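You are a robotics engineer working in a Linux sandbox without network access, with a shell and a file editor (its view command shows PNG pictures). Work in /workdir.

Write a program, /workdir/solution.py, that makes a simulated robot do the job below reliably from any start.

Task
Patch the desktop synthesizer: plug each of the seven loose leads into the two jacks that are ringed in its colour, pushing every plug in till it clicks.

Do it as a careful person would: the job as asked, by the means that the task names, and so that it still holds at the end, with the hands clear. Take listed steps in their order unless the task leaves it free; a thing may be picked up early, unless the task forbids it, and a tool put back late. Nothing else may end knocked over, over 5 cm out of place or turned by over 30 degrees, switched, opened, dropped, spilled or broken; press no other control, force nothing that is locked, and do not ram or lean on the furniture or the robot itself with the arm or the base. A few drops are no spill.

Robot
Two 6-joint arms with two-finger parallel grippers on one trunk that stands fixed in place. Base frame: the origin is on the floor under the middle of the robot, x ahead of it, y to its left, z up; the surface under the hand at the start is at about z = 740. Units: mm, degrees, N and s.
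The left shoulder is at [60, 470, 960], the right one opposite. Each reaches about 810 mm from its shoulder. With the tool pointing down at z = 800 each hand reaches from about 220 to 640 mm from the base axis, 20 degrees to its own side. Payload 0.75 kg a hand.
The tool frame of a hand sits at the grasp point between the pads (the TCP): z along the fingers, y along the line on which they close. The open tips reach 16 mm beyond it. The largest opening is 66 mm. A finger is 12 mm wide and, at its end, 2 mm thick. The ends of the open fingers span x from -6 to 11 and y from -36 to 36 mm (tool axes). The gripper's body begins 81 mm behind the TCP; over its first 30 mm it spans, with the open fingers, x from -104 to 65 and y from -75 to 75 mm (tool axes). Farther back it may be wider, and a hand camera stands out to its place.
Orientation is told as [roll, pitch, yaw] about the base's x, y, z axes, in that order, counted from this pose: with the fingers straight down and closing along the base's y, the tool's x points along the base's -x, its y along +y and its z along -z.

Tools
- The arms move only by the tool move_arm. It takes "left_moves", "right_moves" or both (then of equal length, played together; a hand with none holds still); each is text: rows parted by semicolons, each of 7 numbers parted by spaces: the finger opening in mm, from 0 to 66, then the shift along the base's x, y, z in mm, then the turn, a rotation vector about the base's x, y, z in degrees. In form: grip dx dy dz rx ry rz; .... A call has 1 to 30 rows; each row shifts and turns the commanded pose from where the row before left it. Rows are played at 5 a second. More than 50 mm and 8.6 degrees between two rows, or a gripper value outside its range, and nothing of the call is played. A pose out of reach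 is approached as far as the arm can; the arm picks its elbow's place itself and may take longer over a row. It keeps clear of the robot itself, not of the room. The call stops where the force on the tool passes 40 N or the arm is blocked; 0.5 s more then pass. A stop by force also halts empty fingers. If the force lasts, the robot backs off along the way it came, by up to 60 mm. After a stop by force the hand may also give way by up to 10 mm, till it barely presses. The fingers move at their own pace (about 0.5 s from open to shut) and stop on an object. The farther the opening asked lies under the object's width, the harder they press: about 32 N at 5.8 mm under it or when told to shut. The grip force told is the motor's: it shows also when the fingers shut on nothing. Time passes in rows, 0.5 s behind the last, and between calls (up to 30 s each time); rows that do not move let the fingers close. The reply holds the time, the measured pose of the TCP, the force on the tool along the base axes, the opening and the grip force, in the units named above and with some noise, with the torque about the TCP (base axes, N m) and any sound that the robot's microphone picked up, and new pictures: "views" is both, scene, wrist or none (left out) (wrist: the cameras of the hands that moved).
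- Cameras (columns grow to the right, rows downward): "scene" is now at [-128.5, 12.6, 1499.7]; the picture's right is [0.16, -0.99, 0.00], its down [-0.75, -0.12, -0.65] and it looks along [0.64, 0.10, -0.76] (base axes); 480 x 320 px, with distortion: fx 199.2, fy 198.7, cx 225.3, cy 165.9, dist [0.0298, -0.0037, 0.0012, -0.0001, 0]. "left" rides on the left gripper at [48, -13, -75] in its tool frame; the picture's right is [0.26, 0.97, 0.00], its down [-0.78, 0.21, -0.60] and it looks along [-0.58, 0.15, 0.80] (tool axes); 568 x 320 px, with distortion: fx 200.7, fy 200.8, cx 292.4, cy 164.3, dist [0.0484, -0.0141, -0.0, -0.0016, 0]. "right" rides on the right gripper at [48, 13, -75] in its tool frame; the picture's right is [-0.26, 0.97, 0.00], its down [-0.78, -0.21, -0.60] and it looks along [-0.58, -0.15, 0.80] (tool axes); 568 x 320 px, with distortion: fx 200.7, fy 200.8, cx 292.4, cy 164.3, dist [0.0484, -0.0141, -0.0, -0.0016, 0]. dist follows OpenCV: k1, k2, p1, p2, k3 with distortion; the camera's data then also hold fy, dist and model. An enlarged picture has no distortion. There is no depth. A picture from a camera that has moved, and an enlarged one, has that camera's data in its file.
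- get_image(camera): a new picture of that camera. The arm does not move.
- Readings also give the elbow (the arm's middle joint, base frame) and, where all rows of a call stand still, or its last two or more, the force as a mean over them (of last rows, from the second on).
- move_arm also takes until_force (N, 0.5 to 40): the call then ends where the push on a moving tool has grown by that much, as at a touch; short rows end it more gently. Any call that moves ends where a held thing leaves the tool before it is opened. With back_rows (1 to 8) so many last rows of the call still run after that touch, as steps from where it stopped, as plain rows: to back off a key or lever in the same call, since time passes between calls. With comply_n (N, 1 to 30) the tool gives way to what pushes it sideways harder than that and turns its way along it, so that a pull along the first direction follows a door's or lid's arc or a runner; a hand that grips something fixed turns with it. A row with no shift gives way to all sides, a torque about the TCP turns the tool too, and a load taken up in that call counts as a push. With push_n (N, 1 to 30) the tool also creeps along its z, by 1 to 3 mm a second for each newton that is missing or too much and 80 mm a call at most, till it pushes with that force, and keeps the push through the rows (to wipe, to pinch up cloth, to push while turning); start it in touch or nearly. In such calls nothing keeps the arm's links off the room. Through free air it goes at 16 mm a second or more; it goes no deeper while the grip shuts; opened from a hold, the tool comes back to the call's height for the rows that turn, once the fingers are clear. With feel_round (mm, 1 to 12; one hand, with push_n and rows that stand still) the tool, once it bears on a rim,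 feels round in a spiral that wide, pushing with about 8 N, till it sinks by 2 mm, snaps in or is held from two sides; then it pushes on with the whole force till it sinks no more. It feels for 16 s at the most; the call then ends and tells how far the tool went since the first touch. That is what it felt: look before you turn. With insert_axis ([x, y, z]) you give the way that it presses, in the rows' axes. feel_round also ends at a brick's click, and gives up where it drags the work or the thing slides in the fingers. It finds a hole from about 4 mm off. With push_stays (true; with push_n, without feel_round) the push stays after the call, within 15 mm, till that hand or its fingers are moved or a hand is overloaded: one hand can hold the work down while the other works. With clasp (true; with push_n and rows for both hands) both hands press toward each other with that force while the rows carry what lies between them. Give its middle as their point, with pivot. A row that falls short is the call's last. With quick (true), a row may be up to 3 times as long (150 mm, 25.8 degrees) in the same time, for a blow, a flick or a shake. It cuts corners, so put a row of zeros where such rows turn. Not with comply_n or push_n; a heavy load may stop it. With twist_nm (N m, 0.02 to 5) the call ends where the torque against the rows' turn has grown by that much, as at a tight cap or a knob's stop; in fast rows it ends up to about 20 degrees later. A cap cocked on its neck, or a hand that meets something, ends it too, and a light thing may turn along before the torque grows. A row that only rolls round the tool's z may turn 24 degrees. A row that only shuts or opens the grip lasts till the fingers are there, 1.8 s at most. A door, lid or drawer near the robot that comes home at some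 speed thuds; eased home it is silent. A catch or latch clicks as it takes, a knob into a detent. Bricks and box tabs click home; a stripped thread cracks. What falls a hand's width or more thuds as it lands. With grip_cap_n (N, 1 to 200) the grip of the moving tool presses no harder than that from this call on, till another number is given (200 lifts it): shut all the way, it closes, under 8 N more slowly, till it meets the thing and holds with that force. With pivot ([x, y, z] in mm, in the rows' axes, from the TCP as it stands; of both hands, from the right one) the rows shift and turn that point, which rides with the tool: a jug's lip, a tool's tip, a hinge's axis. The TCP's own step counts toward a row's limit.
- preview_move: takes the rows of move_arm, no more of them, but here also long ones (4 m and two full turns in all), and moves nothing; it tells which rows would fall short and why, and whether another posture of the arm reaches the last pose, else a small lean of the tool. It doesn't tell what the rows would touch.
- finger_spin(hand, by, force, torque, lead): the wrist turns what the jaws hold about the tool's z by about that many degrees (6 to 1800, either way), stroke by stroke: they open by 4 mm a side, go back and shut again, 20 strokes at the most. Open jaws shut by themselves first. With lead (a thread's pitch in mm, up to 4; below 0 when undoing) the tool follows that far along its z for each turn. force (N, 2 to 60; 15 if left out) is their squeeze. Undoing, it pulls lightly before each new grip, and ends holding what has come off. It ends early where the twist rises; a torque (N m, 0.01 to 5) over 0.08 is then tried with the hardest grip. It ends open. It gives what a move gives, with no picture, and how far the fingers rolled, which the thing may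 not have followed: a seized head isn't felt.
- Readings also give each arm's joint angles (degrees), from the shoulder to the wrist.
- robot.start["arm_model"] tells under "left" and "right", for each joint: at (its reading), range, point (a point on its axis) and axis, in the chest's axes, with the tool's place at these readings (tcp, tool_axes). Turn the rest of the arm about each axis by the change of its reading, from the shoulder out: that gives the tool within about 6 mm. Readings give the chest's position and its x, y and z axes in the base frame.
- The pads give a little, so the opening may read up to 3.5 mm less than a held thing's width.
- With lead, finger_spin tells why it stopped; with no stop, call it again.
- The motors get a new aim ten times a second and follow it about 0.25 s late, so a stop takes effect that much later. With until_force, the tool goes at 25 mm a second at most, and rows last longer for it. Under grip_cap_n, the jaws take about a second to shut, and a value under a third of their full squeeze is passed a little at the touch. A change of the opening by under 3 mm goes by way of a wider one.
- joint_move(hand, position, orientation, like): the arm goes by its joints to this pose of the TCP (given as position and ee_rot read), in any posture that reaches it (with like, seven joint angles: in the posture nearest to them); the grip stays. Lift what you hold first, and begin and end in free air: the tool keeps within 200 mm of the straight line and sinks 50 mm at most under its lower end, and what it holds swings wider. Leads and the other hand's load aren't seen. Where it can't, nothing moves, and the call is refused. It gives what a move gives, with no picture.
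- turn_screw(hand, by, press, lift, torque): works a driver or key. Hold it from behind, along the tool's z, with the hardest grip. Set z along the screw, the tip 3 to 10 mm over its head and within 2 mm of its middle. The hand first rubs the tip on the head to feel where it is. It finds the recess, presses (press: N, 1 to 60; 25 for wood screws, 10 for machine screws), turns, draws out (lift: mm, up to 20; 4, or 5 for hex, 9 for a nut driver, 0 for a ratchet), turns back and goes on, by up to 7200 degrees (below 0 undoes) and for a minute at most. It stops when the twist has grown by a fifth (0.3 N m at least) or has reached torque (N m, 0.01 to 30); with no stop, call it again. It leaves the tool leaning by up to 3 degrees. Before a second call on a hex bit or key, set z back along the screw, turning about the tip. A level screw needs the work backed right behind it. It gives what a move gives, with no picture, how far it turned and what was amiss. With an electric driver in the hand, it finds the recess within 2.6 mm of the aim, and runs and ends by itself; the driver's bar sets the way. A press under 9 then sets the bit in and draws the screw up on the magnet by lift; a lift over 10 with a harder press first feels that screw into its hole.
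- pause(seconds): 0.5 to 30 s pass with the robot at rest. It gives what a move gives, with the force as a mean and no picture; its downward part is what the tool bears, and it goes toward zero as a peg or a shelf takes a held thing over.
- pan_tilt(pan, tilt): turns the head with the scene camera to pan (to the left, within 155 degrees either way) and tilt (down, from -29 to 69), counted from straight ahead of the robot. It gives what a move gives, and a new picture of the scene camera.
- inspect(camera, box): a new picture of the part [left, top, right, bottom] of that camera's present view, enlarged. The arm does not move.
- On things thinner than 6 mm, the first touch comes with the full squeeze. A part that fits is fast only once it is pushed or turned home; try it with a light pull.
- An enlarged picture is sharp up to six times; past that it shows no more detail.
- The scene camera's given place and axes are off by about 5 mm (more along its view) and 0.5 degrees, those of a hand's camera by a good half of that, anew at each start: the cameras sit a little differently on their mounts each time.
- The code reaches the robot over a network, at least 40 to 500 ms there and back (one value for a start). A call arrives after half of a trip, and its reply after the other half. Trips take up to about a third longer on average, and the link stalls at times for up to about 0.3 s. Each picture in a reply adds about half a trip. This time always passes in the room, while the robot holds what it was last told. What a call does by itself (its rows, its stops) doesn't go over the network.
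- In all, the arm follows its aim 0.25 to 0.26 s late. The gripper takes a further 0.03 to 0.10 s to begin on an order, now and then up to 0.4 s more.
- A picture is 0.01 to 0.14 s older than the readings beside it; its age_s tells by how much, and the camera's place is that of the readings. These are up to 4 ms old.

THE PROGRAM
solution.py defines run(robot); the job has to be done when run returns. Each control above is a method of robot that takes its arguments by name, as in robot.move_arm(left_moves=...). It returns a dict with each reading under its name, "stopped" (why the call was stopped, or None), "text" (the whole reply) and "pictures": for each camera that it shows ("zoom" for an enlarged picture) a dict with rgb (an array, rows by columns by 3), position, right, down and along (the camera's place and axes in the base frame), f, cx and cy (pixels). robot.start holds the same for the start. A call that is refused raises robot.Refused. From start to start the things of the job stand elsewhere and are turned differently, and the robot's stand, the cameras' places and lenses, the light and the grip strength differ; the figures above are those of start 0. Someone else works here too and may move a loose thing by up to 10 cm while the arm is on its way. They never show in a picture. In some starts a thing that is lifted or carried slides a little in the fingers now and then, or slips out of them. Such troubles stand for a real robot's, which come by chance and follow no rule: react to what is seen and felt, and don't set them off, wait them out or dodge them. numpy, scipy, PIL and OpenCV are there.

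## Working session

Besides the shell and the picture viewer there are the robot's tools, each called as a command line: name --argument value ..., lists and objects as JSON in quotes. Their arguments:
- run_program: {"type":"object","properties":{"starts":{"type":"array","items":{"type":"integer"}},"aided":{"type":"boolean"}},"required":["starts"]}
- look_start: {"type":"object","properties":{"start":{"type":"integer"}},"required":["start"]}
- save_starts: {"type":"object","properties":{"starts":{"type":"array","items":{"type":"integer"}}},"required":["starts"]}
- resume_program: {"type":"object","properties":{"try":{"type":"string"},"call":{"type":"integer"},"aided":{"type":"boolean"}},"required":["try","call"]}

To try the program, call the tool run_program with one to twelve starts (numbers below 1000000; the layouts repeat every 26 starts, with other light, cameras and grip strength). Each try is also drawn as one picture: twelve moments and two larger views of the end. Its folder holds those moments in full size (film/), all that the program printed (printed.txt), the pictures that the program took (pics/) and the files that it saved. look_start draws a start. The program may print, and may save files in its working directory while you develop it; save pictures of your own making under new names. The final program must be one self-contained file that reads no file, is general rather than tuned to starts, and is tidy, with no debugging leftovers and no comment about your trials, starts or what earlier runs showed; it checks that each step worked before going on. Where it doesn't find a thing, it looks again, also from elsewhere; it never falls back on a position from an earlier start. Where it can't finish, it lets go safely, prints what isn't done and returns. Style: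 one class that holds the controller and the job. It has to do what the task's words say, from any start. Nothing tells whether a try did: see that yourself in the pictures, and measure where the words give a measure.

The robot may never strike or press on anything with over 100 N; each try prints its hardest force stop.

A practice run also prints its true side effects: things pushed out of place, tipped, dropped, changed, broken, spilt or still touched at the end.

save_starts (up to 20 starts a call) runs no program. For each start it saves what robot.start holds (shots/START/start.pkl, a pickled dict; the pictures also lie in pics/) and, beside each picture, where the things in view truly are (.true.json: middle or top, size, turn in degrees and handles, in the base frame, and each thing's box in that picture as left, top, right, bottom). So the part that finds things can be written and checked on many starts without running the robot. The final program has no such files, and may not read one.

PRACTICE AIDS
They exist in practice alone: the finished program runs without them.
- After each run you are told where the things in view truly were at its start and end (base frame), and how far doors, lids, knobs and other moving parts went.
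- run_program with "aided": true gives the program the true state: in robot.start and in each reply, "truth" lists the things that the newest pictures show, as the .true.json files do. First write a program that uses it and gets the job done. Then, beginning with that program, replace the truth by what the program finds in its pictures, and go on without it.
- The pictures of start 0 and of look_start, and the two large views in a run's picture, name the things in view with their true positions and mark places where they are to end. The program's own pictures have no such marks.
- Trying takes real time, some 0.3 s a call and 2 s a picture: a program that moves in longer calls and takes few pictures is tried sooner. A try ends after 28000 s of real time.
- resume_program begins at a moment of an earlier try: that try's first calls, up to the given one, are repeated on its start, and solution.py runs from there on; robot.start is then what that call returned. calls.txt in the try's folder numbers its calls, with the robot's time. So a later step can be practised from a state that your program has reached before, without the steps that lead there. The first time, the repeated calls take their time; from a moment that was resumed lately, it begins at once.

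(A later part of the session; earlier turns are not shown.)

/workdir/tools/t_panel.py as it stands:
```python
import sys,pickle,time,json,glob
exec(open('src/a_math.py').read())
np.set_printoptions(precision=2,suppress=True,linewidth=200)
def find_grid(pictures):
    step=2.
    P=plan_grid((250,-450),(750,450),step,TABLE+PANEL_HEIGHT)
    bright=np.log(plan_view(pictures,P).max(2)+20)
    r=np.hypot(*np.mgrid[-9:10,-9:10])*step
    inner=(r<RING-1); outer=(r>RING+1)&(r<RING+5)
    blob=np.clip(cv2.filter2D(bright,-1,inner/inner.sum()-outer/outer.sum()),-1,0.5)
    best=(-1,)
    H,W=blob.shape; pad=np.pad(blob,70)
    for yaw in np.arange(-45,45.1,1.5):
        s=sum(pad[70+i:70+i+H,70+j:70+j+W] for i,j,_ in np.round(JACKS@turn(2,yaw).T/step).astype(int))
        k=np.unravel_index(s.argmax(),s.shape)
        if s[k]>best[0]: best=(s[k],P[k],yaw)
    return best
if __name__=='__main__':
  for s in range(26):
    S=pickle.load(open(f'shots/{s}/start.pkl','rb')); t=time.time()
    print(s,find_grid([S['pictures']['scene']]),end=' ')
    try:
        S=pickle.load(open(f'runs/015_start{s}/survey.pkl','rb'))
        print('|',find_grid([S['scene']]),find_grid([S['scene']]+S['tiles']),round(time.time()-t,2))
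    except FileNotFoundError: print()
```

```bash
cd /workdir; ls; ls src tools dev; cat src/a_math.py src/b_kin.py
```

```text
dev
last.sh
mk.sh
pics
runs
shots
solution.py
src
start0
tmp
tools
dev:
base.py
e1.py
e10.py
e11.py
e2.py
e3.py
e4.py
e5.py
e6.py
e7.py
e8.py
e9.py
kin.py
panel.py
pic.py

src:
a_math.py
b_kin.py
c_see.py

tools:
cat.py
mont.py
mosaic.py
t2.py
t3.py
t_col.py
t_det.py
t_map.py
t_panel.py
t_sag.py
import itertools

import cv2
import numpy as np
from scipy.optimize import least_squares
from scipy.spatial.transform import Rotation

# The robot.
HANDS = ('left', 'right')
SHOULDER = {'left': np.array([60., 470., 960.]), 'right': np.array([60., -470., 960.])}
JOINT_SIGNS = {'left': np.array([-1, 1, 1, -1, 1, -1]), 'right': np.ones(6)}
TOOL_DOWN = np.diag([-1., 1., -1.])
UPPER_ARM, UPPER_ARM_ANGLE = np.hypot(300, 59.55), np.degrees(np.arctan2(59.55, 300))
FOREARM, HAND_LENGTH = 300., 199.7
FRICTION = np.array([0.33, 0.56, 0.42, 0.04, 0.08, 0.2])  # degrees that a moving joint trails its command
STAND_FRONT, STAND_TOP = 176., 835.
TABLE = 740.
UP = np.array([0., 0., 1.])
WORKSPACE = np.array([[200., -730.], [690., 590.]])

# The synthesizer, about the middle of its jacks: x toward the knobs, y to the left.
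PANEL_HEIGHT = 43.
JACKS = np.array([[-21. + 42 * row, 120. - 30 * col, 0.] for row in (0, 1) for col in range(9)])
RING = 12.
HUES = {'red': 2, 'orange': 25, 'yellow': 50, 'green': 128, 'blue': 222, 'purple': 278}
BOUNCE_HUE = 4.  # light thrown back by the wood shifts warm colours this far toward red

# A plug, along its axis from the middle of its body.
TIP, FRONT, GRIP, TAIL = 27., 13., -7., -21.
PLUG_RADIUS = 5.3
LEAD_HANG = 355.  # from the grip on one plug to the tip of the other
SLACK = 165.  # a lying plug this near to its mate's jack is not dragged


def turn(axis, degrees):
    """Rotation matrices about the x (0), y (1) or z (2) axis."""
    a = np.radians(degrees)
    R = np.zeros(np.shape(a) + (3, 3))
    i, j = (axis + 1) % 3, (axis + 2) % 3
    R[..., axis, axis] = 1
    R[..., i, i] = R[..., j, j] = np.cos(a)
    R[..., j, i] = np.sin(a)
    R[..., i, j] = -np.sin(a)
    return R


def rotvec(R):
    return np.degrees(Rotation.from_matrix(R).as_rotvec())


def rotmat(vector):
    return Rotation.from_rotvec(np.radians(vector)).as_matrix()


def wrap(degrees):
    return (np.asarray(degrees) + 180) % 360 - 180


def norm(v):
    return np.linalg.norm(v, axis=-1)


def heading(degrees):
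    return turn(2, degrees)[..., 0]


def bearing(v):
    return np.degrees(np.arctan2(v[..., 1], v[..., 0]))


def ramp(x, low, high):
    return np.clip((x - low) / (high - low), 0, 1)


def circle(radius, count):
    return radius * heading(np.arange(count) * 360 / count)


def camera_axes(picture):
    u, _, v = np.linalg.svd(np.array([picture['right'], picture['down'], picture['along']], float).T)
    return u @ v


def pixels(picture, Q):
    """Pixel coordinates of points given in the camera's frame."""
    depth = np.maximum(Q[..., 2], 1)
    x, y = Q[..., 0] / depth, Q[..., 1] / depth
    if 'dist' in picture:
        k1, k2, p1, p2, k3 = picture['dist']
        r = np.minimum(x * x + y * y, 3.2)
        g = 1 + r * (k1 + r * (k2 + r * k3))
        x, y = x * g + 2 * p1 * x * y + p2 * (r + 2 * x * x), y * g + p1 * (r + 2 * y * y) + 2 * p2 * x * y
    return np.stack([picture['cx'] + picture['f'] * x, picture['cy'] + picture.get('fy', picture['f']) * y], -1)


def project(picture, P):
    return pixels(picture, (P - picture['position']) @ camera_axes(picture))


def in_view(picture, uv):
    return ((uv >= 0) & (uv <= np.array(picture['rgb'].shape[1::-1]) - 1)).all(-1)


def sample(image, uv):
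    """Bilinear values of an image at pixel coordinates; zero outside."""
    flat = uv.reshape(-1, uv.shape[-2], 2).astype(np.float32)
    return cv2.remap(image, flat, None, cv2.INTER_LINEAR).reshape(uv.shape[:-1] + image.shape[2:])


def plan_grid(low, high, step, z):
    """Points of a level plane, rows along x and columns along y."""
    X, Y = np.meshgrid(np.arange(low[0], high[0], step), np.arange(low[1], high[1], step), indexing='ij')
    return np.stack([X, Y, np.full_like(X, z)], -1)


def plan_view(pictures, P):
    """What the pictures show at these points; later pictures cover earlier ones."""
    view = np.zeros(P.shape, np.float32)
    for picture in pictures:
        uv = project(picture, P)
        seen = in_view(picture, uv)
        view[seen] = sample(picture['rgb'], uv)[seen]
    return view


def forward(hand, q):
    """Tool position and axes for joint angles (waist, shoulder, elbow, forearm roll, pitch, roll)."""
    R = turn(2, q[..., 0])
    p = SHOULDER[hand] + (R @ turn(1, q[..., 1] + UPPER_ARM_ANGLE))[..., 2] * UPPER_ARM
    R = R @ turn(1, q[..., 1] + q[..., 2])
    p = p + R[..., 2] * FOREARM
    R = R @ wrist_axes(q[..., 3:])
    return p + R[..., 2] * HAND_LENGTH, R


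def wrist_axes(wrist):
    return turn(2, wrist[..., 0]) @ turn(1, wrist[..., 1]) @ turn(2, wrist[..., 2])


def arm_angles(hand, position, point):
    """Waist, shoulder and elbow that bring a point of the forearm's frame nearest to a position."""
    w = position - SHOULDER[hand]
    radius = np.sqrt(np.maximum(norm(w[..., :2]) ** 2 - point[..., 1] ** 2, 1))
    length = np.hypot(point[..., 0], point[..., 2])
    bend = np.arccos(np.clip((radius ** 2 + w[..., 2] ** 2 - UPPER_ARM ** 2 - length ** 2) / (2 * UPPER_ARM * length), -1, 1))
    lean = np.arctan2(radius, w[..., 2]) - np.arctan2(length * np.sin(bend), UPPER_ARM + length * np.cos(bend))
    return np.stack([bearing(w) - np.degrees(np.arctan2(point[..., 1], radius)), np.degrees(lean) - UPPER_ARM_ANGLE,
                     np.degrees(bend - np.arctan2(point[..., 0], point[..., 2])) + UPPER_ARM_ANGLE], -1)


def inverse(hand, p, R):
    """Joint angles for a tool pose, with the elbow up and a positive wrist pitch."""
    arm = arm_angles(hand, p - R[..., 2] * HAND_LENGTH, UP * FOREARM)
    M = np.swapaxes(turn(2, arm[..., 0]) @ turn(1, arm[..., 1] + arm[..., 2]), -1, -2) @ R
    wrist = [bearing(M[..., 2]), np.degrees(np.arccos(np.clip(M[..., 2, 2], -1, 1))),
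             np.degrees(np.arctan2(M[..., 2, 1], -M[..., 2, 0]))]
    return np.concatenate([arm, np.stack(wrist, -1)], -1)


def steer(hand, point, position, wrist):
    """Joint angles that bring a point of the tool to a position with the wrist's angles given."""
    offset = UP * FOREARM + wrist_axes(wrist) @ (UP * HAND_LENGTH + point)
    return np.concatenate([arm_angles(hand, position, offset), wrist], -1)


def sag(q):
    """What has to be added to joint angles so that the soft joints come to rest there."""
    forearm = turn(1, q[1] + q[2])
    moment = np.cross(UP, (forearm @ wrist_axes(q[3:]))[:, 2])
    upper, lower = np.sin(np.radians(q[1] + UPPER_ARM_ANGLE)), forearm[0, 2]
    return -np.array([0, 0.25 * upper + 0.85 * lower + 0.27 * moment[1], 0.66 * lower,
                      moment @ forearm[:, 2], 0.32 * moment @ (forearm @ turn(2, q[3]))[:, 1], 0])


def strain(q):
    """Cost of a posture: it rises toward the joints' ends and the straight wrist, and is infinite past them."""
    parts = np.stack([ramp(q[..., 1], 60, 68.5), ramp(q[..., 2], 55, 34), ramp(q[..., 2], 150, 165),
                      ramp(abs(q[..., 3]), 145, 165), ramp(q[..., 4], 27, 13), ramp(q[..., 4], 100, 118),
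                      ramp(abs(q[..., 5]), 150, 166)])
    return np.where(parts.max(0) < 1, (parts ** 2).sum(0), np.inf)


def tool_axes(azimuth, tilt, roll, lean=0.):
    """Fingers tilted from straight down toward the azimuth; at roll 0 the hand camera is underneath."""
    return turn(2, azimuth) @ turn(0, lean) @ turn(1, 180 - np.asarray(tilt)) @ turn(2, roll)


def grip_point(R):
    """Where a lying plug's axis crosses the pads when the fingertips touch the table with these axes."""
    rise = R[..., 2, 0]
    return np.stack([5 - 4.4 * rise, 0 * rise, 10.7 + 1.6 * abs(rise)], -1)


def hand_points(gap):
    """Points on the outline of the fingers, the gripper, its cameras and the wrist, in tool axes."""
    fingers = [(x, side * (gap / 2 + y), z) for side in (-1, 1)
               for xs, thickness, z in (((-1, 11), 2, 16), ((-8, 13), 7, 2), ((-14, 17), 12, -12), ((-21, 22), 17, -27),
                                        ((-28, 28), 22, -42), ((-18, 18), 22, -70))
               for x in xs for y in (0, thickness)]
    bar = [(x, y, z) for x, z in ((-16, -76), (16, -76), (-16, -100), (16, -100)) for y in (-75, -50, 50, 75)]
    body = [(x, y, z) for y in (-21, 0, 21) for x, z in ((-104, -95), (-106, -112), (-82, -102), (-60, -108), (-80, -135),
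                                                          (48, -72), (65, -81), (60, -100), (-30, -150), (30, -150))]
    return np.array(fingers + bar + body, float)


def upper_hull(y):
    """The least concave sequence that is nowhere under y."""
    corners = []
    for k in range(len(y)):
        while len(corners) > 1 and ((y[corners[-1]] - y[corners[-2]]) * (k - corners[-2])
                                    <= (y[k] - y[corners[-2]]) * (corners[-1] - corners[-2])):
            corners.pop()
        corners.append(k)
    return np.interp(np.arange(len(y)), corners, y[corners])


def paced(hand, path, speed):
    """Rows along a dense joint path, at most speed mm apart, that start and end gently."""
    p, R = forward(hand, path)
    steps = np.max([norm(np.diff(p, axis=0)) / speed, norm(rotvec(R[1:] @ np.swapaxes(R[:-1], 1, 2))) / 8,
                    abs(np.diff(path, axis=0)).max(1) / 11], 0)
    done = np.r_[0, np.cumsum(steps + 1e-9)]
    k = np.arange(int(np.ceil(done[-1] + 1.1)))
    share = np.minimum(np.minimum(0.6 * (k + 1), 0.3 + 0.45 * k[::-1]), 1)
    marks = np.cumsum(share) / share.sum() * done[-1]
    return np.stack([np.interp(marks, done, joint) for joint in path.T], -1)
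```

```bash
cd /workdir; cat src/c_see.py; cat solution.py | tail -120
```

```text
def unit(v):
    return v / np.maximum(norm(v), 1e-6)[..., None]


def hsv(rgb):
    rgb = np.asarray(rgb, np.float32)
    out = cv2.cvtColor(rgb.reshape(-1, 1, 3), cv2.COLOR_RGB2HSV).reshape(rgb.shape)
    return out[..., 0], out[..., 1], out[..., 2]


def table_colour(rgb, guess):
    """The commonest colour near the guess."""
    flat = rgb.reshape(-1, 3)[::7].astype(float)
    for tolerance in (8, 5, 4):
        near = flat[(unit(flat) @ unit(guess) > np.cos(np.radians(tolerance))) & (norm(flat) > 0.4 * norm(guess))]
        if len(near) > len(flat) / 20:
            guess = np.median(near, 0)
    return guess


def hue_window(hue, own, others):
    """One at the own hue, falling to zero about halfway to the nearest other hue on either side."""
    gaps = (np.array(others) - own) % 360
    offset = wrap(hue - own)
    return ramp(np.where(offset > 0, offset / min(gaps.min(), 75), -offset / min(360 - gaps.max(), 75)), 0.62, 0.36)


def lead_map(rgb, palette, name):
    """Two channels for a view of the table: the lead's colour, and the grey of a pin."""
    cast = table_colour(rgb, palette['table']) / palette['table']
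    hue, saturation, value = hsv(cv2.GaussianBlur(rgb.astype(np.float32), (0, 0), 0.7))
    known = {key: hsv(colour * cast) for key, colour in palette.items()}
    hues = {key: h - BOUNCE_HUE * (key in ('orange', 'yellow')) for key, (h, _, _) in known.items() if key != 'white'}
    grey = ramp(saturation / known['table'][1], 0.85, 0.6)
    light = value / known[name][2]
    if name == 'white':
        colour = ramp(saturation / known['table'][1], 0.75, 0.55) * ramp(light, 0.33, 0.47)
    else:
        least = 0.3 if name == 'orange' else 0.08
        colour = hue_window(hue, hues.pop(name), list(hues.values()))
        colour *= ramp(saturation / known[name][1], 0.35, 0.55) * ramp(light, least, 1.6 * least)
    return np.dstack([colour, grey]).astype(np.float32)


def patch(along, across):
    return np.array([[a, b, 0.] for a in along for b in across])


def plug_likeness(look, centres, yaws):
    """Scores lying plugs: a thick body with free sides, a cable at one end and a pin at the other."""
    def at(along, across, channel=0):
        return look(centres[:, None] + patch(along, across) @ np.swapaxes(turn(2, yaws), -1, -2))[..., channel]

    length = (-10, -5, 0, 5, 10)
    body = at(length, (-3.5, 0, 3.5)).mean(1) ** 2 * (1 - at(length, (-10, 10)).mean(1))
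    neck = at((-15, -18, -21), (0,)).mean(1) * (1 - at((-19, -22), (-7, 7)).mean(1))
    nose = (1 - at((19, 22), (-5, 5)).mean(1)) * (1 - 0.7 * at((31, 35), (-1.5, 1.5)).mean(1))
    pin = np.clip(1.5 * at((18, 20, 22), (0,), 1).mean(1) - at((19, 22), (-5, 5), 1).mean(1), 0, 1)
    cable = at((-25, -29, -33, -37), np.arange(-9, 9.1, 1.5)).reshape(len(centres), 4, -1)
    cable = np.minimum(1.5 * (cable.max(2) - cable.mean(2)), 1).mean(1)
    return body * nose * (0.4 + 0.6 * neck) * (0.4 + 0.6 * cable) * (0.5 + 0.5 * pin)


def find_plugs(maps, P):
    """Lying plugs in a 1 mm plan view of one colour: (score, middle of the body, heading of the pin), best first."""
    thick = cv2.GaussianBlur(maps[..., 0], (0, 0), 3)
    thick *= thick - cv2.GaussianBlur(maps[..., 0], (0, 0), 9) > 0.2
    seeds = P[::2, ::2][thick[::2, ::2] > 0.6]
    if not len(seeds):
        return []
    seeds = seeds[::len(seeds) // 900 + 1]
    centres, yaws = np.repeat(seeds, 36, 0), np.tile(np.arange(36) * 10., len(seeds))
    scores = plug_likeness(lambda Q: sample(maps, (Q - P[0, 0])[..., 1::-1]), centres, yaws)
    found = []
    while scores.max() > 0.3:
        near = norm(centres - centres[scores.argmax()]) < 17
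        weight = np.clip(scores - 0.85 * scores.max(), 0, None) * near * (abs(wrap(yaws - yaws[scores.argmax()])) < 45)
        found.append((scores.max(), weight @ centres / weight.sum(), bearing(weight @ heading(yaws))))
        scores[near] = 0
    return found


def plug_outline(eye, step, low, shape):
    """The plug's coloured parts as seen from a point, drawn on the plane through its axis."""
    drawn = np.zeros(shape, np.uint8)
    for rims in (((FRONT, 5.5), (-FRONT, 5.5)), ((-FRONT, 3.4), (TAIL, 2.4)), ((TAIL, 1.6), (TAIL - 8, 1.6))):
        P = np.vstack([np.roll(circle(radius, 12), 1, 1) + [along, 0, 0] for along, radius in rims])
        flat = eye + (P - eye) * (eye[2] / (eye[2] - P[:, 2:]))
        corners = np.round((flat[:, 1::-1] - low[::-1]) / step * 16).astype(np.int32)
        cv2.fillConvexPoly(drawn, cv2.convexHull(corners), 255, cv2.LINE_8, 4)
    return drawn.astype(np.float32) / 255


def fit_plug(picture, colour, middle, axes, reach, start=TAIL - 3, depth=8.):
    """Lays the plug's outline, from start forward, over a colour map. Gives its middle, its turn and the misfit."""
    step, low, high = 0.25, np.array([start, -9.]), np.array([FRONT + 8, 9.1])
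    grid = plan_grid(low, high, step, 0.)
    outline = plug_outline((picture['position'] - middle) @ axes, step, low, grid.shape[:2])
    outline = cv2.GaussianBlur(outline, (0, 0), 0.6 / step)
    scale = picture['f'] / ((middle - picture['position']) @ picture['along'])
    colour = cv2.GaussianBlur(colour, (0, 0), 0.5 * scale)
    wide = plan_grid(low - reach, high + reach, step, 0.)
    misfits = cv2.matchTemplate(sample(colour, project(picture, middle + wide @ axes.T)), outline, cv2.TM_SQDIFF)
    shift = np.array(np.unravel_index(misfits.argmin(), misfits.shape)) * step - reach
    sight = unit(middle + axes[:, :2] @ shift - picture['position'])
    grid, outline = grid[::3, ::3], outline[::3, ::3]

    def centre(x):
        return middle + axes[:, :2] @ (shift + x[:2]) + sight * x[3]

    def residuals(x):
        seen = sample(colour, project(picture, centre(x) + grid @ (axes @ turn(2, x[2])).T))
        return np.r_[(seen - outline).ravel(), x[2] / 10, x[3] / depth]

    def slopes(x):
        return np.array([(residuals(x + d) - residuals(x - d)) / (2 * d.sum()) for d in np.diag([0.2, 0.2, 1, 1.5])]).T

    x = least_squares(residuals, np.zeros(4), slopes, loss='soft_l1', f_scale=0.3, x_scale=[1, 1, 4, 8], max_nfev=12).x
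    return centre(x), x[2], np.abs(residuals(x)[:-2]).sum() / outline.sum()


def find_grid(pictures):
    """The pose of the field of jacks, as bright discs on a dark panel, and how well it shows."""
    step, pad = 2., 70
    P = plan_grid(WORKSPACE[0], WORKSPACE[1], step, TABLE + PANEL_HEIGHT)
    radius = np.hypot(*np.mgrid[-9:10, -9:10]) * step
    inner, outer = radius < RING - 1, (radius > RING + 1) & (radius < RING + 5)
    discs = cv2.filter2D(np.log(plan_view(pictures, P).max(2) + 20), -1, inner / inner.sum() - outer / outer.sum())
    rows, columns = discs.shape
    discs = np.pad(np.clip(discs, -1, 0.5), pad)
    best = (-np.inf, None)
    for yaw in np.arange(-45, 45.1, 1.5):
        offsets = np.round(JACKS @ turn(2, yaw).T / step).astype(int) + pad
        score = sum(discs[i:i + rows, j:j + columns] for i, j, _ in offsets)
        if score.max() > best[0]:
            best = (score.max(), (turn(2, yaw), P[np.unravel_index(score.argmax(), score.shape)]))
    return best[1], best[0] / len(JACKS)


def ring_maps(rgb, palette):
    """For a view of the panel: a map of each ring colour and of the dark ground."""
    hue, saturation, value = hsv(cv2.GaussianBlur(rgb.astype(np.float32), (0, 0), 0.7))
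    known = {name: hsv(colour) for name, colour in palette.items() if name != 'table'}
    light = value / np.median([v for _, _, v in known.values()])
    maps = {'dark': ramp(light, 0.55, 0.4) * ramp(saturation, 0.55, 0.4)}
    for name, (h, s, _) in known.items():
        if name == 'white':
            maps[name] = ramp(saturation, 0.42, 0.3) * ramp(light, 0.42, 0.6)
        else:
            others = [other[0] for key, other in known.items() if key not in (name, 'white')]
            maps[name] = hue_window(hue, h, others) * ramp(saturation / s, 0.45, 0.65) * ramp(light, 0.12, 0.22)
    return {name: m.astype(np.float32) for name, m in maps.items()}


def nudged(pose, change, pivot):
    """A pose after shifts and turns (six numbers each) about a pivot."""
    R = rotmat(change[..., 3:])
    return R @ pose[0], R @ (pose[1] - pivot) + pivot + change[..., :3]


def seek_rings(picture, maps, rings, pose, pivot, spread):
    """A rough pose of the panel by random search about a guess."""
    names = list(maps)
    stack = np.stack([np.pad(maps[name], 1) for name in names])
    points = np.vstack([JACKS[jack] + circle(r, 8) for jack in rings for r in (RING - 3, RING + 2.3)])
    layers = np.repeat([names.index(key) for name in rings.values() for key in (name, 'dark')], 8)
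    weights = np.tile(np.repeat([1, 0.3], 8), len(rings))
    random, mean, covariance = np.random.default_rng(0), np.zeros(6), np.diag(spread ** 2)
    for count in (2500, 2000) + (600,) * 7:
        changes = random.multivariate_normal(mean, covariance, count)
        R, t = nudged(pose, changes, pivot)
        uv = project(picture, points @ np.swapaxes(R, 1, 2) + t[:, None])
        u, v = (np.clip(uv[..., k] + 1.5, 0, stack.shape[2 - k] - 1).astype(int) for k in (0, 1))
        scores = stack[layers, v, u] @ weights - 0.5 * ((changes / spread) ** 2).sum(1)
        best = changes[np.argsort(-scores)[:50]]
        mean, covariance = best.mean(0), np.cov(best.T) * 1.5 + np.diag((spread * 0.02) ** 2)
    return nudged(pose, mean, pivot)


def ring_edges(picture, maps, rings, pose, reach):
    """Where the rings' outer edges show: their jacks, outward directions and pixels."""
    value, outward = picture['rgb'].max(2).astype(np.float32), circle(1, 48)
    radii, found = RING + np.linspace(-reach - 0.8, reach + 0.8, 41), []
    for jack, name in rings.items():
        uv = project(picture, (JACKS[jack] + outward[:, None] * radii[:, None]) @ pose[0].T + pose[1])
        inside, dark = sample(maps[name], uv), sample(maps['dark'], uv)
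        fall = cv2.GaussianBlur(-np.diff(sample(value, uv)), (7, 1), 1.5)
        for k in np.flatnonzero(in_view(picture, uv).all(1)):
            m = fall[k, 4:-4].argmax() + 4
            if min(inside[k, :m].max(), dark[k, m + 1:].max()) > 0.7 and fall[k, m] > 0:
                weight = np.clip(fall[k, m - 4:m + 5] - 0.4 * fall[k, m], 0, None)
                at = m + 0.5 + weight @ np.arange(-4, 5) / weight.sum()
                found.append([*JACKS[jack], *outward[k], *(np.interp(at, np.arange(41), side) for side in uv[k].T)])
    return np.split(np.array(found).reshape(-1, 8), [3, 6], 1)


def fit_rings(picture, maps, rings, pose, pivot, spread):
    """The exact pose of the panel from its rings' edges, and how many edge points agree with it."""
    for reach in (2.5, 1.2):
        centres, outward, seen = ring_edges(picture, maps, rings, pose, reach)
        if len(seen) < 25:
            return pose, 0
        ahead, behind = (project(picture, (centres + RING * outward + side * np.cross(UP, outward)) @ pose[0].T + pose[1])
                         for side in (0.1, -0.1))
        normals = unit(ahead - behind)[:, ::-1] * [1, -1]

        def residuals(x):
            R, t = nudged(pose, x[:6], pivot)
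            off = project(picture, (centres + (RING + x[6]) * outward) @ R.T + t) - seen
            return np.r_[(off * normals).sum(1), 0.5 * x[:6] / spread, 2 * x[6]]

        fit = least_squares(residuals, np.zeros(7), loss='cauchy', f_scale=0.7, max_nfev=20)
        pose = nudged(pose, fit.x[:6], pivot)
    return pose, int((abs(fit.fun[:-7]) < 1).sum())
    return np.linalg.norm(v, axis=-1)


def heading(degrees):
    return turn(2, degrees)[..., 0]


def bearing(v):
    return np.degrees(np.arctan2(v[..., 1], v[..., 0]))


def ramp(x, low, high):
    return np.clip((x - low) / (high - low), 0, 1)


def circle(radius, count):
    return radius * heading(np.arange(count) * 360 / count)


def camera_axes(picture):
    u, _, v = np.linalg.svd(np.array([picture['right'], picture['down'], picture['along']], float).T)
    return u @ v


def pixels(picture, Q):
    """Pixel coordinates of points given in the camera's frame."""
    depth = np.maximum(Q[..., 2], 1)
    x, y = Q[..., 0] / depth, Q[..., 1] / depth
    if 'dist' in picture:
        k1, k2, p1, p2, k3 = picture['dist']
        r = np.minimum(x * x + y * y, 3.2)
        g = 1 + r * (k1 + r * (k2 + r * k3))
        x, y = x * g + 2 * p1 * x * y + p2 * (r + 2 * x * x), y * g + p1 * (r + 2 * y * y) + 2 * p2 * x * y
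    return np.stack([picture['cx'] + picture['f'] * x, picture['cy'] + picture.get('fy', picture['f']) * y], -1)


def project(picture, P):
    return pixels(picture, (P - picture['position']) @ camera_axes(picture))


def in_view(picture, uv):
    return ((uv >= 0) & (uv <= np.array(picture['rgb'].shape[1::-1]) - 1)).all(-1)


def sample(image, uv):
    """Bilinear values of an image at pixel coordinates; zero outside."""
    flat = uv.reshape(-1, uv.shape[-2], 2).astype(np.float32)
    return cv2.remap(image, flat, None, cv2.INTER_LINEAR).reshape(uv.shape[:-1] + image.shape[2:])


def plan_grid(low, high, step, z):
    """Points of a level plane, rows along x and columns along y."""
    X, Y = np.meshgrid(np.arange(low[0], high[0], step), np.arange(low[1], high[1], step), indexing='ij')
    return np.stack([X, Y, np.full_like(X, z)], -1)


def plan_view(pictures, P):
    """What the pictures show at these points; later pictures cover earlier ones."""
    view = np.zeros(P.shape, np.float32)
    for picture in pictures:
        uv = project(picture, P)
        seen = in_view(picture, uv)
        view[seen] = sample(picture['rgb'], uv)[seen]
    return view


def forward(hand, q):
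    """Tool position and axes for joint angles (waist, shoulder, elbow, forearm roll, pitch, roll)."""
    R = turn(2, q[..., 0])
    p = SHOULDER[hand] + (R @ turn(1, q[..., 1] + UPPER_ARM_ANGLE))[..., 2] * UPPER_ARM
    R = R @ turn(1, q[..., 1] + q[..., 2])
    p = p + R[..., 2] * FOREARM
    R = R @ turn(2, q[..., 3]) @ turn(1, q[..., 4]) @ turn(2, q[..., 5])
    return p + R[..., 2] * HAND_LENGTH, R


def inverse(hand, p, R):
    """Joint angles with the elbow up and a positive wrist pitch; the arm is straight where out of reach."""
    w = p - R[..., 2] * HAND_LENGTH - SHOULDER[hand]
    bend = np.arccos(np.clip((norm(w) ** 2 - UPPER_ARM ** 2 - FOREARM ** 2) / (2 * UPPER_ARM * FOREARM), -1, 1))
    lean = np.arctan2(norm(w[..., :2]), w[..., 2]) - np.arctan2(FOREARM * np.sin(bend), UPPER_ARM + FOREARM * np.cos(bend))
    bend, lean = np.degrees(bend), np.degrees(lean)
    M = np.swapaxes(turn(2, bearing(w)) @ turn(1, lean + bend), -1, -2) @ R
    return np.stack([bearing(w), lean - UPPER_ARM_ANGLE, bend + UPPER_ARM_ANGLE, bearing(M[..., 2]),
                     np.degrees(np.arccos(np.clip(M[..., 2, 2], -1, 1))),
                     np.degrees(np.arctan2(M[..., 2, 1], -M[..., 2, 0]))], -1)


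def tool_axes(azimuth, tilt, roll):
    """Fingers lean by tilt from straight down toward azimuth; at roll 0 the hand camera is underneath."""
    return turn(2, azimuth) @ turn(1, 180 - np.asarray(tilt)) @ turn(2, roll)
import sys,pickle
def run(robot):
    sys.stdout=open('out.txt','w',buffering=1)
    rng=np.random.default_rng(int(robot.start['left_position'][0])); D=[]
    FR=np.array([.3,.62,.38,.15,.12,.12])
    def J(r,h): return np.array(r[h+'_joint angles'])[[0,1,3,4,5,6]]*([-1,1,1,-1,1,-1] if h=='left' else 1)
    def jm(h,q):
        p,R=forward(h,q); j=np.insert(q*([-1,1,1,-1,1,-1] if h=='left' else 1),2,0)
        return robot.joint_move(hand=h,position=p.tolist(),orientation=Rotation.from_matrix(R@TOOL_DOWN).as_euler('xyz',degrees=True).tolist(),like=j.tolist())
    for h in HANDS: jm(h,inverse(h,np.array([360,SHOULDER[h][1],1040.]),tool_axes(0,10,0)))
    for h,sg in zip(HANDS,(1,-1)):
        for k in range(7):
            while True:
                p=np.array([rng.uniform(280,540),sg*rng.uniform(-100,300),940]); R=tool_axes(-sg*rng.uniform(10,110),rng.uniform(0,48),rng.choice([0,180]))
                q=inverse(h,p,R)
                if 30<q[2] and 18<q[4]<100 and abs(q[3])<150 and abs(q[5])<150: break
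            r=jm(h,q); aim=forward(h,q); D.append((h,'j',q,J(r,h),J(r,h)*0,0))
            side=np.zeros(6); last=J(r,h)
            for step in ([0,0,-50],[*rng.normal(0,8,2),-25],[*rng.normal(0,3,2),-8],[*rng.normal(0,2,2),-4],[*rng.normal(0,3,2),0]):
                q0=J(r,h); p0,R0=forward(h,q0); n=int(np.ceil(norm(np.array(step))/25))+1; rows=[]
                for t in np.sin(np.arange(1,n+1)/n*np.pi/2):
                    q=inverse(h,p0+np.array(step)*t,R0); m=np.abs(q-last)>0.03; side=np.where(m,np.sign(q-last),side); last=np.where(m,q,last)
                    qc=q+side*FR+[0,-1.0,-.4,0,0,0]; pc,Rc=forward(h,qc)
                    rows.append('20 %.4f %.4f %.4f %.4f %.4f %.4f'%(*(pc-aim[0]),*rotvec(Rc@aim[1].T))); aim=(pc,Rc)
                r=robot.move_arm(**{h+'_moves':';'.join(rows)}); last=J(r,h)
                D.append((h,'m',qc,J(r,h),J(r,h)-q0,np.array(r[h+'_position'])-p0-step))
                if r['stopped']: print(r['stopped'])
        jm(h,inverse(h,np.array([360,SHOULDER[h][1],1040.]),tool_axes(0,10,0)))
    pickle.dump(D,open('cal.pkl','wb'))
```

```bash
cd /workdir; cat dev/e11.py; cat dev/e10.py | head -120; cat dev/base.py; cat dev/pic.py; cat mk.sh last.sh; ls runs | tr '\n' ' '
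```

```text
import sys,pickle
def run(robot):
    sys.stdout=open('out.txt','w',buffering=1)
    rng=np.random.default_rng(int(robot.start['left_position'][0])); D=[]
    FR=np.array([.3,.62,.38,.15,.12,.12])
    def J(r,h): return np.array(r[h+'_joint angles'])[[0,1,3,4,5,6]]*([-1,1,1,-1,1,-1] if h=='left' else 1)
    def jm(h,q):
        p,R=forward(h,q); j=np.insert(q*([-1,1,1,-1,1,-1] if h=='left' else 1),2,0)
        return robot.joint_move(hand=h,position=p.tolist(),orientation=Rotation.from_matrix(R@TOOL_DOWN).as_euler('xyz',degrees=True).tolist(),like=j.tolist())
    for h in HANDS: jm(h,inverse(h,np.array([360,SHOULDER[h][1],1040.]),tool_axes(0,10,0)))
    for h,sg in zip(HANDS,(1,-1)):
        for k in range(7):
            while True:
                p=np.array([rng.uniform(280,540),sg*rng.uniform(-100,300),940]); R=tool_axes(-sg*rng.uniform(10,110),rng.uniform(0,48),rng.choice([0,180]))
                q=inverse(h,p,R)
                if 30<q[2] and 18<q[4]<100 and abs(q[3])<150 and abs(q[5])<150: break
            r=jm(h,q); aim=forward(h,q); D.append((h,'j',q,J(r,h),J(r,h)*0,0))
            side=np.zeros(6); last=J(r,h)
            for step in ([0,0,-50],[*rng.normal(0,8,2),-25],[*rng.normal(0,3,2),-8],[*rng.normal(0,2,2),-4],[*rng.normal(0,3,2),0]):
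                q0=J(r,h); p0,R0=forward(h,q0); n=int(np.ceil(norm(np.array(step))/25))+1; rows=[]
                for t in np.sin(np.arange(1,n+1)/n*np.pi/2):
                    q=inverse(h,p0+np.array(step)*t,R0); m=np.abs(q-last)>0.03; side=np.where(m,np.sign(q-last),side); last=np.where(m,q,last)
                    qc=q+side*FR+[0,-1.0,-.4,0,0,0]; pc,Rc=forward(h,qc)
                    rows.append('20 %.4f %.4f %.4f %.4f %.4f %.4f'%(*(pc-aim[0]),*rotvec(Rc@aim[1].T))); aim=(pc,Rc)
                r=robot.move_arm(**{h+'_moves':';'.join(rows)}); last=J(r,h)
                D.append((h,'m',qc,J(r,h),J(r,h)-q0,np.array(r[h+'_position'])-p0-step))
                if r['stopped']: print(r['stopped'])
        jm(h,inverse(h,np.array([360,SHOULDER[h][1],1040.]),tool_axes(0,10,0)))
    pickle.dump(D,open('cal.pkl','wb'))
def run(robot):
    b=Base(robot)
    def jm(h,p,R):
        e=Rot.from_matrix(R@R0).as_euler('xyz',degrees=True)
        b.call('joint_move',hand=h,position=list(map(float,p)),orientation=e.tolist()); b.show(h)
    jm('right',[360,-470,1040],tool(0,10,0))
    c=b.call('pan_tilt',pan=0,tilt=52)['pictures']['scene']
    out=[]
    def shot():
        p,R=b.pose('left'); u,v=project(c,p-R[:,2]*70)[0]
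        z=robot.inspect(camera='scene',box=[int(u-72),int(v-48),int(u+72),int(v+48)])['pictures']['zoom']
        out.append((z,p,R,b.r['left_finger_gap']))
    b.hold('left',20,3)
    # tool pointing to -y, level; tool x along / across the line of sight
    for roll in (38,-52,128):
        jm('left',[330,-60,960],tool(-90,90,roll)); shot()
    jm('left',[330,100,960],tool(-90,30,0))
    for x in (300,260,240,220):
        for d in (-90,):
            R=tool(d,40,180); p=np.array([x,100,753.])
            p0,Ra=b.pose('left')
            v=rotvec(R@Ra.T)
            r=robot.preview_move(left_moves='20 %f %f %f %f %f %f'%(*(p-p0),*v)); print(x,r['text'])
    jm('left',[300,200,900],tool(180,25,180)); b.hold('left',66,3,views='wrist'); out.append(b.r['pictures']['left'])
    pickle.dump(out,open('hand.pkl','wb')); b.save()
import sys
np.set_printoptions(precision=2,suppress=True,linewidth=200)
def wrap(a): return (np.asarray(a)+180)%360-180
def ik_near(h,p,R,q):
    a=ik(h,np.array(p,float),R)
    if a is None: return None
    b=a.copy(); b[3]+=180; b[4]*=-1; b[5]+=180
    c=[q+wrap(x-q) for x in (a,b)]
    return min(c,key=lambda x:np.abs(x-q).sum())
class Base:
    LAG=np.array([0.28,0.62,0.36,0.15,0.12,0.12])
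    def __init__(s,robot):
        sys.stdout=open('out.txt','w',buffering=1)
        s.robot=robot; s.r=dict(robot.start); s.lag={}; s.grip={}; s.log=[]
        for h in SH:
            s.lag[h]=np.zeros(6); s.grip[h]=66 if s.r[h+'_finger_gap']>60 else (0 if s.r[h+'_grip_force']>5 else s.r[h+'_finger_gap'])
    def q(s,h):
        j=np.array(s.r[h+'_joint angles'])[[0,1,3,4,5,6]]*([-1,1,1,-1,1,-1] if h=='left' else 1)
        k=ik_near(h,*s.pose(h),j)
        return j if k is None or np.abs(k-j).max()>0.6 else j+np.clip(k-j,-0.05,0.05)
    def pose(s,h): return pose_of(s.r,h)
    def call(s,name,**kw):
        s.r=r=getattr(s.robot,name)(**kw); s.log.append((name,kw,{k:v for k,v in r.items() if k!='pictures'}))
        if r['stopped']: print('STOP',r['stopped'])
        return r
    def follow(s,h,qs,grip=None,**kw):
        if grip is not None: s.grip[h]=grip
        while len(qs):
            q0=s.q(h); lag=s.lag[h].copy(); prev=fk(h,q0+lag); last=q0.copy(); rows=[]; moved=np.zeros(6,bool)
            while len(qs) and len(rows)<30:
                q=qs[0]; d=q-last; m=np.abs(d)>0.05; l2=np.where(m,np.sign(d)*s.LAG,lag)
                p,R=fk(h,q+l2); dp=p-prev[0]; v=rotvec(R@prev[1].T)
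                n=int(np.ceil(max(np.linalg.norm(dp)/49,np.linalg.norm(v)/8.5,1e-9)))
                if len(rows)+n>30: break
                rows+=['%.1f %.4f %.4f %.4f %.4f %.4f %.4f'%(s.grip[h],*dp/n,*v/n)]*n
                prev=(p,R); last=np.where(m,q,last); lag=l2; moved|=m; qs=qs[1:]; qc=q+l2
            k=dict(kw) if not len(qs) else {a:b for a,b in kw.items() if a!='views'}
            r=s.call('move_arm',**{h+'_moves':';'.join(rows)},**k)
            s.lag[h]=np.where(np.abs(s.q(h)-q0)>0.15,lag,np.clip(qc-s.q(h),-s.LAG,s.LAG))
            if r['stopped']: s.lag[h]*=0; break
        return r
    def line(s,h,p,R=None,mm=30,deg=7):
        q=s.q(h); p0,Ra=fk(h,q); R=Ra if R is None else R; p=np.array(p,float); v=rotvec(R@Ra.T)
        n=max(1,int(np.ceil(max(np.linalg.norm(p-p0)/mm,np.linalg.norm(v)/deg)))); out=[]
        for k in range(1,n+1):
            q=ik_near(h,p0+(p-p0)*k/n,rotm(v*k/n)@Ra,q); out.append(q)
        return out
    def jline(s,h,q,mm=35,deg=7):
        q0=s.q(h); n=max(1,int(np.abs(q-q0).max()/10))
        while True:
            Q=[q0+(q-q0)*k/n for k in range(n+1)]; P=[fk(h,x) for x in Q]
            if all(np.linalg.norm(a[0]-b[0])<mm and np.linalg.norm(rotvec(a[1]@b[1].T))<deg for a,b in zip(P,P[1:])): return Q[1:]
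            n+=1
    def go(s,h,p,R=None,grip=None,mm=30,n=1,**kw):
        R=s.pose(h)[1] if R is None else R
        for i in range(n):
            r=s.follow(h,s.line(h,p,R,mm),grip,**(kw if i==n-1 else {}))
            print('  go',s.pose(h)[0]-p,rotvec(s.pose(h)[1]@R.T))
        return r
    def hold(s,h,grip,n=3,**kw):
        s.grip[h]=grip; return s.call('move_arm',**{h+'_moves':';'.join(['%.1f 0 0 0 0 0 0'%grip]*n)},**kw)
    def show(s,h,tag=''):
        r=s.r; print(tag,r['time'],r[h+'_position'],r[h+'_ee_rot'],'F',r[h+'_ft_force'],'g',r[h+'_finger_gap'],r[h+'_grip_force'],s.q(h).round(1),[l for l in r['text'].split('\n') if not l.startswith(('left','right','time','chest','head'))])
    def zoom(s,cam,P,w):
        c=s.robot.get_image(camera=cam)['pictures'][cam]
        u,v=project(c,P)[0]; H,W=c['rgb'].shape[:2]; hh=w*H/W
        u=np.clip(u,w,W-w); v=np.clip(v,hh,H-hh)
        return s.robot.inspect(camera=cam,box=[int(u-w),int(v-hh),int(u+w),int(v+hh)])['pictures']['zoom']
    def save(s): pickle.dump(s.log,open('log.pkl','wb'))
def look_pose(target,az,elev,dist):
    d=tool(az,90-elev)[:,2]; R=tool(az,90-elev-12,0)
    return np.array(target)-d*dist-R@[48,0,-75],R
PANEL0=(rz(np.radians(6.8)),np.array([436,-12,783.]))
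def track(c,panel=PANEL0):
    T=cam_from_panel(c,*panel); piv=np.array([0,0,90.])
    T1,s=coarse(c,T,piv,6,3); T2,*q=refine(c,T1,piv); Rc=camR(c)
    print('  track',round(s),np.array(q),'panel',Rc@T2[1]+c['position'],rotvec(Rc@T2[0]))
    return T2,(Rc@T2[0],Rc@T2[1]+c['position'])
import json, cv2, numpy as np
def load(path):
    path=path.replace('.png','').replace('.json','')
    c=json.load(open(path+'.json')); c={k:(np.array(v) if isinstance(v,list) else v) for k,v in c.items()}
    c['rgb']=cv2.imread(path+'.png')[:,:,::-1].copy(); return c
def camK(c): return np.array([[c['f'],0,c['cx']],[0,c.get('fy',c['f']),c['cy']],[0,0,1.]]), np.array(c.get('dist',np.zeros(5)),float)
def camR(c):
    M=np.array([c['right'],c['down'],c['along']],float).T
    u,_,v=np.linalg.svd(M); return u@v
def rays(c,uv):
    K,D=camK(c); n=cv2.undistortPoints(np.array(uv,float).reshape(-1,1,2),K,D).reshape(-1,2)
    return np.c_[n,np.ones(len(n))]@camR(c).T
def onplane(c,uv,z):
    d=rays(c,uv); return c['position']+d*((z-c['position'][2])/d[:,2])[:,None]
def project(c,P):
    K,D=camK(c); Q=(np.array(P,float).reshape(-1,3)-c['position'])@camR(c)
    return cv2.projectPoints(Q,np.zeros(3),np.zeros(3),K,D)[0].reshape(-1,2)
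#!/bin/bash
cd /workdir; cat dev/kin.py dev/pic.py dev/panel.py dev/base.py "$@" > solution.py
#!/bin/bash
ls -d /workdir/runs/* | tail -1
002_start1 004_start0 005_start0 006_start0 007_start0 008_start0 009_start0 010_start0 011_start0 012_start0 013_start0 013_start1 013_start2 014_start0 015_start0 015_start11 015_start14 015_start18 015_start22 015_start3 015_start4 015_start5 015_start7 015_start9 016_start19 017_start2 017_start6 
```

```bash
cd /workdir; cat tools/t_det.py; cat tools/mosaic.py; python3 tools/mosaic.py tmp/m.png 0 3 4 5 2>&1 | tail -3
```

```text
import sys,pickle,glob,time
exec(open('tools/t_panel.py').read().split("if __name__")[0]); exec(open('src/c_see.py').read())
RINGS=['red','green',None,'blue',None,'green','purple',None,'white',None,'yellow','red','orange','yellow','blue','orange','purple','white']
ims=[]
for s in (0,3,4,5,7,9,11,14,18,22):
    S=pickle.load(open(f'runs/015_start{s}/survey.pkl','rb')); pics=[S['scene']]+S['tiles']
    _,c,yaw=find_grid(pics); J=c+JACKS@turn(2,yaw).T
    col=np.median(plan_view(pics,J[:,None]+circle(8.5,24)),1)
    pal={k:np.mean([col[i] for i in range(18) if RINGS[i]==k],0) for k in set(RINGS)-{None}}
    pal['table']=np.median(plan_view(pics,plan_grid((c[0]-130,c[1]-400),(c[0]+50,c[1]+400),4.,740)).reshape(-1,3),0)
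    t=time.time(); P=plan_grid((200,-720),(680,580),1.,745); V=plan_view(pics,P); im=V[:,:,::-1].astype(np.uint8).copy()
    print(s,end=': ')
    for k in ('red','orange','yellow','green','blue','purple','white'):
        F=find_plugs(lead_map(V,pal,k),P); print(k[0],[round(float(f[0]),2) for f in F],end=' ')
        for f in F:
            a=(f[1]-P[0,0])[1::-1]; b=a+30*heading(f[2])[1::-1]
            cv2.line(im,tuple(a.astype(int).tolist()),tuple(b.astype(int).tolist()),(255,255,0) if f[0]>.5 else (255,0,255),1)
    print(round(time.time()-t,1)); ims.append(im[::-1,::-1])
cv2.imwrite('tmp/a.png',np.vstack([ims[i] for i in map(int,sys.argv[1:])]))
import sys,pickle,numpy as np,cv2
exec(open('dev/kin.py').read()); exec(open('dev/pic.py').read()); exec(open('dev/panel.py').read())
def mosaic(S,res=1.0,z=745):
    xs=np.arange(720,150,-res); ys=np.arange(620,-760,-res)
    X,Y=np.meshgrid(xs,ys,indexing='ij'); P=np.stack([X,Y,0*X+z],-1)
    out=np.zeros(X.shape+(3,),np.uint8)
    for c in [S['scene']]+S['tiles']:
        uv=to_pix(c,(P-c['position'])@camR(c)).astype(np.float32)
        H,W=c['rgb'].shape[:2]; ok=(uv[...,0]>0)&(uv[...,0]<W-1)&(uv[...,1]>0)&(uv[...,1]<H-1)
        im=cv2.remap(c['rgb'],uv[...,0],uv[...,1],cv2.INTER_LINEAR); out[ok]=im[ok]
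    return out
if __name__=='__main__':
    ims=[]
    for s in sys.argv[2:]:
        S=pickle.load(open(f'runs/015_start{s}/survey.pkl','rb')); m=mosaic(S)[:,:,::-1].copy()
        cv2.putText(m,s,(5,25),0,0.9,(0,255,255),2); ims.append(m)
    cv2.imwrite(sys.argv[1],np.vstack(ims))
```

View /workdir/start0/pics/000_scene.png

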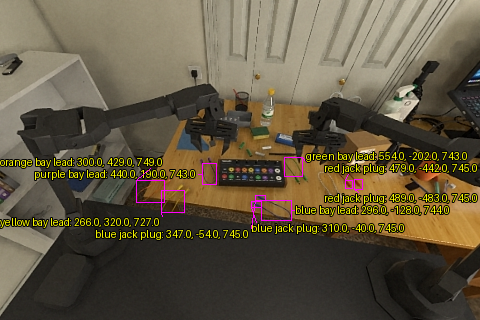

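```bash
cd /workdir; python3 tools/mosaic.py tmp/m.png 0 3 4; python3 tools/mosaic.py tmp/m2.png 5 7 9
```

```text
(no output)
```

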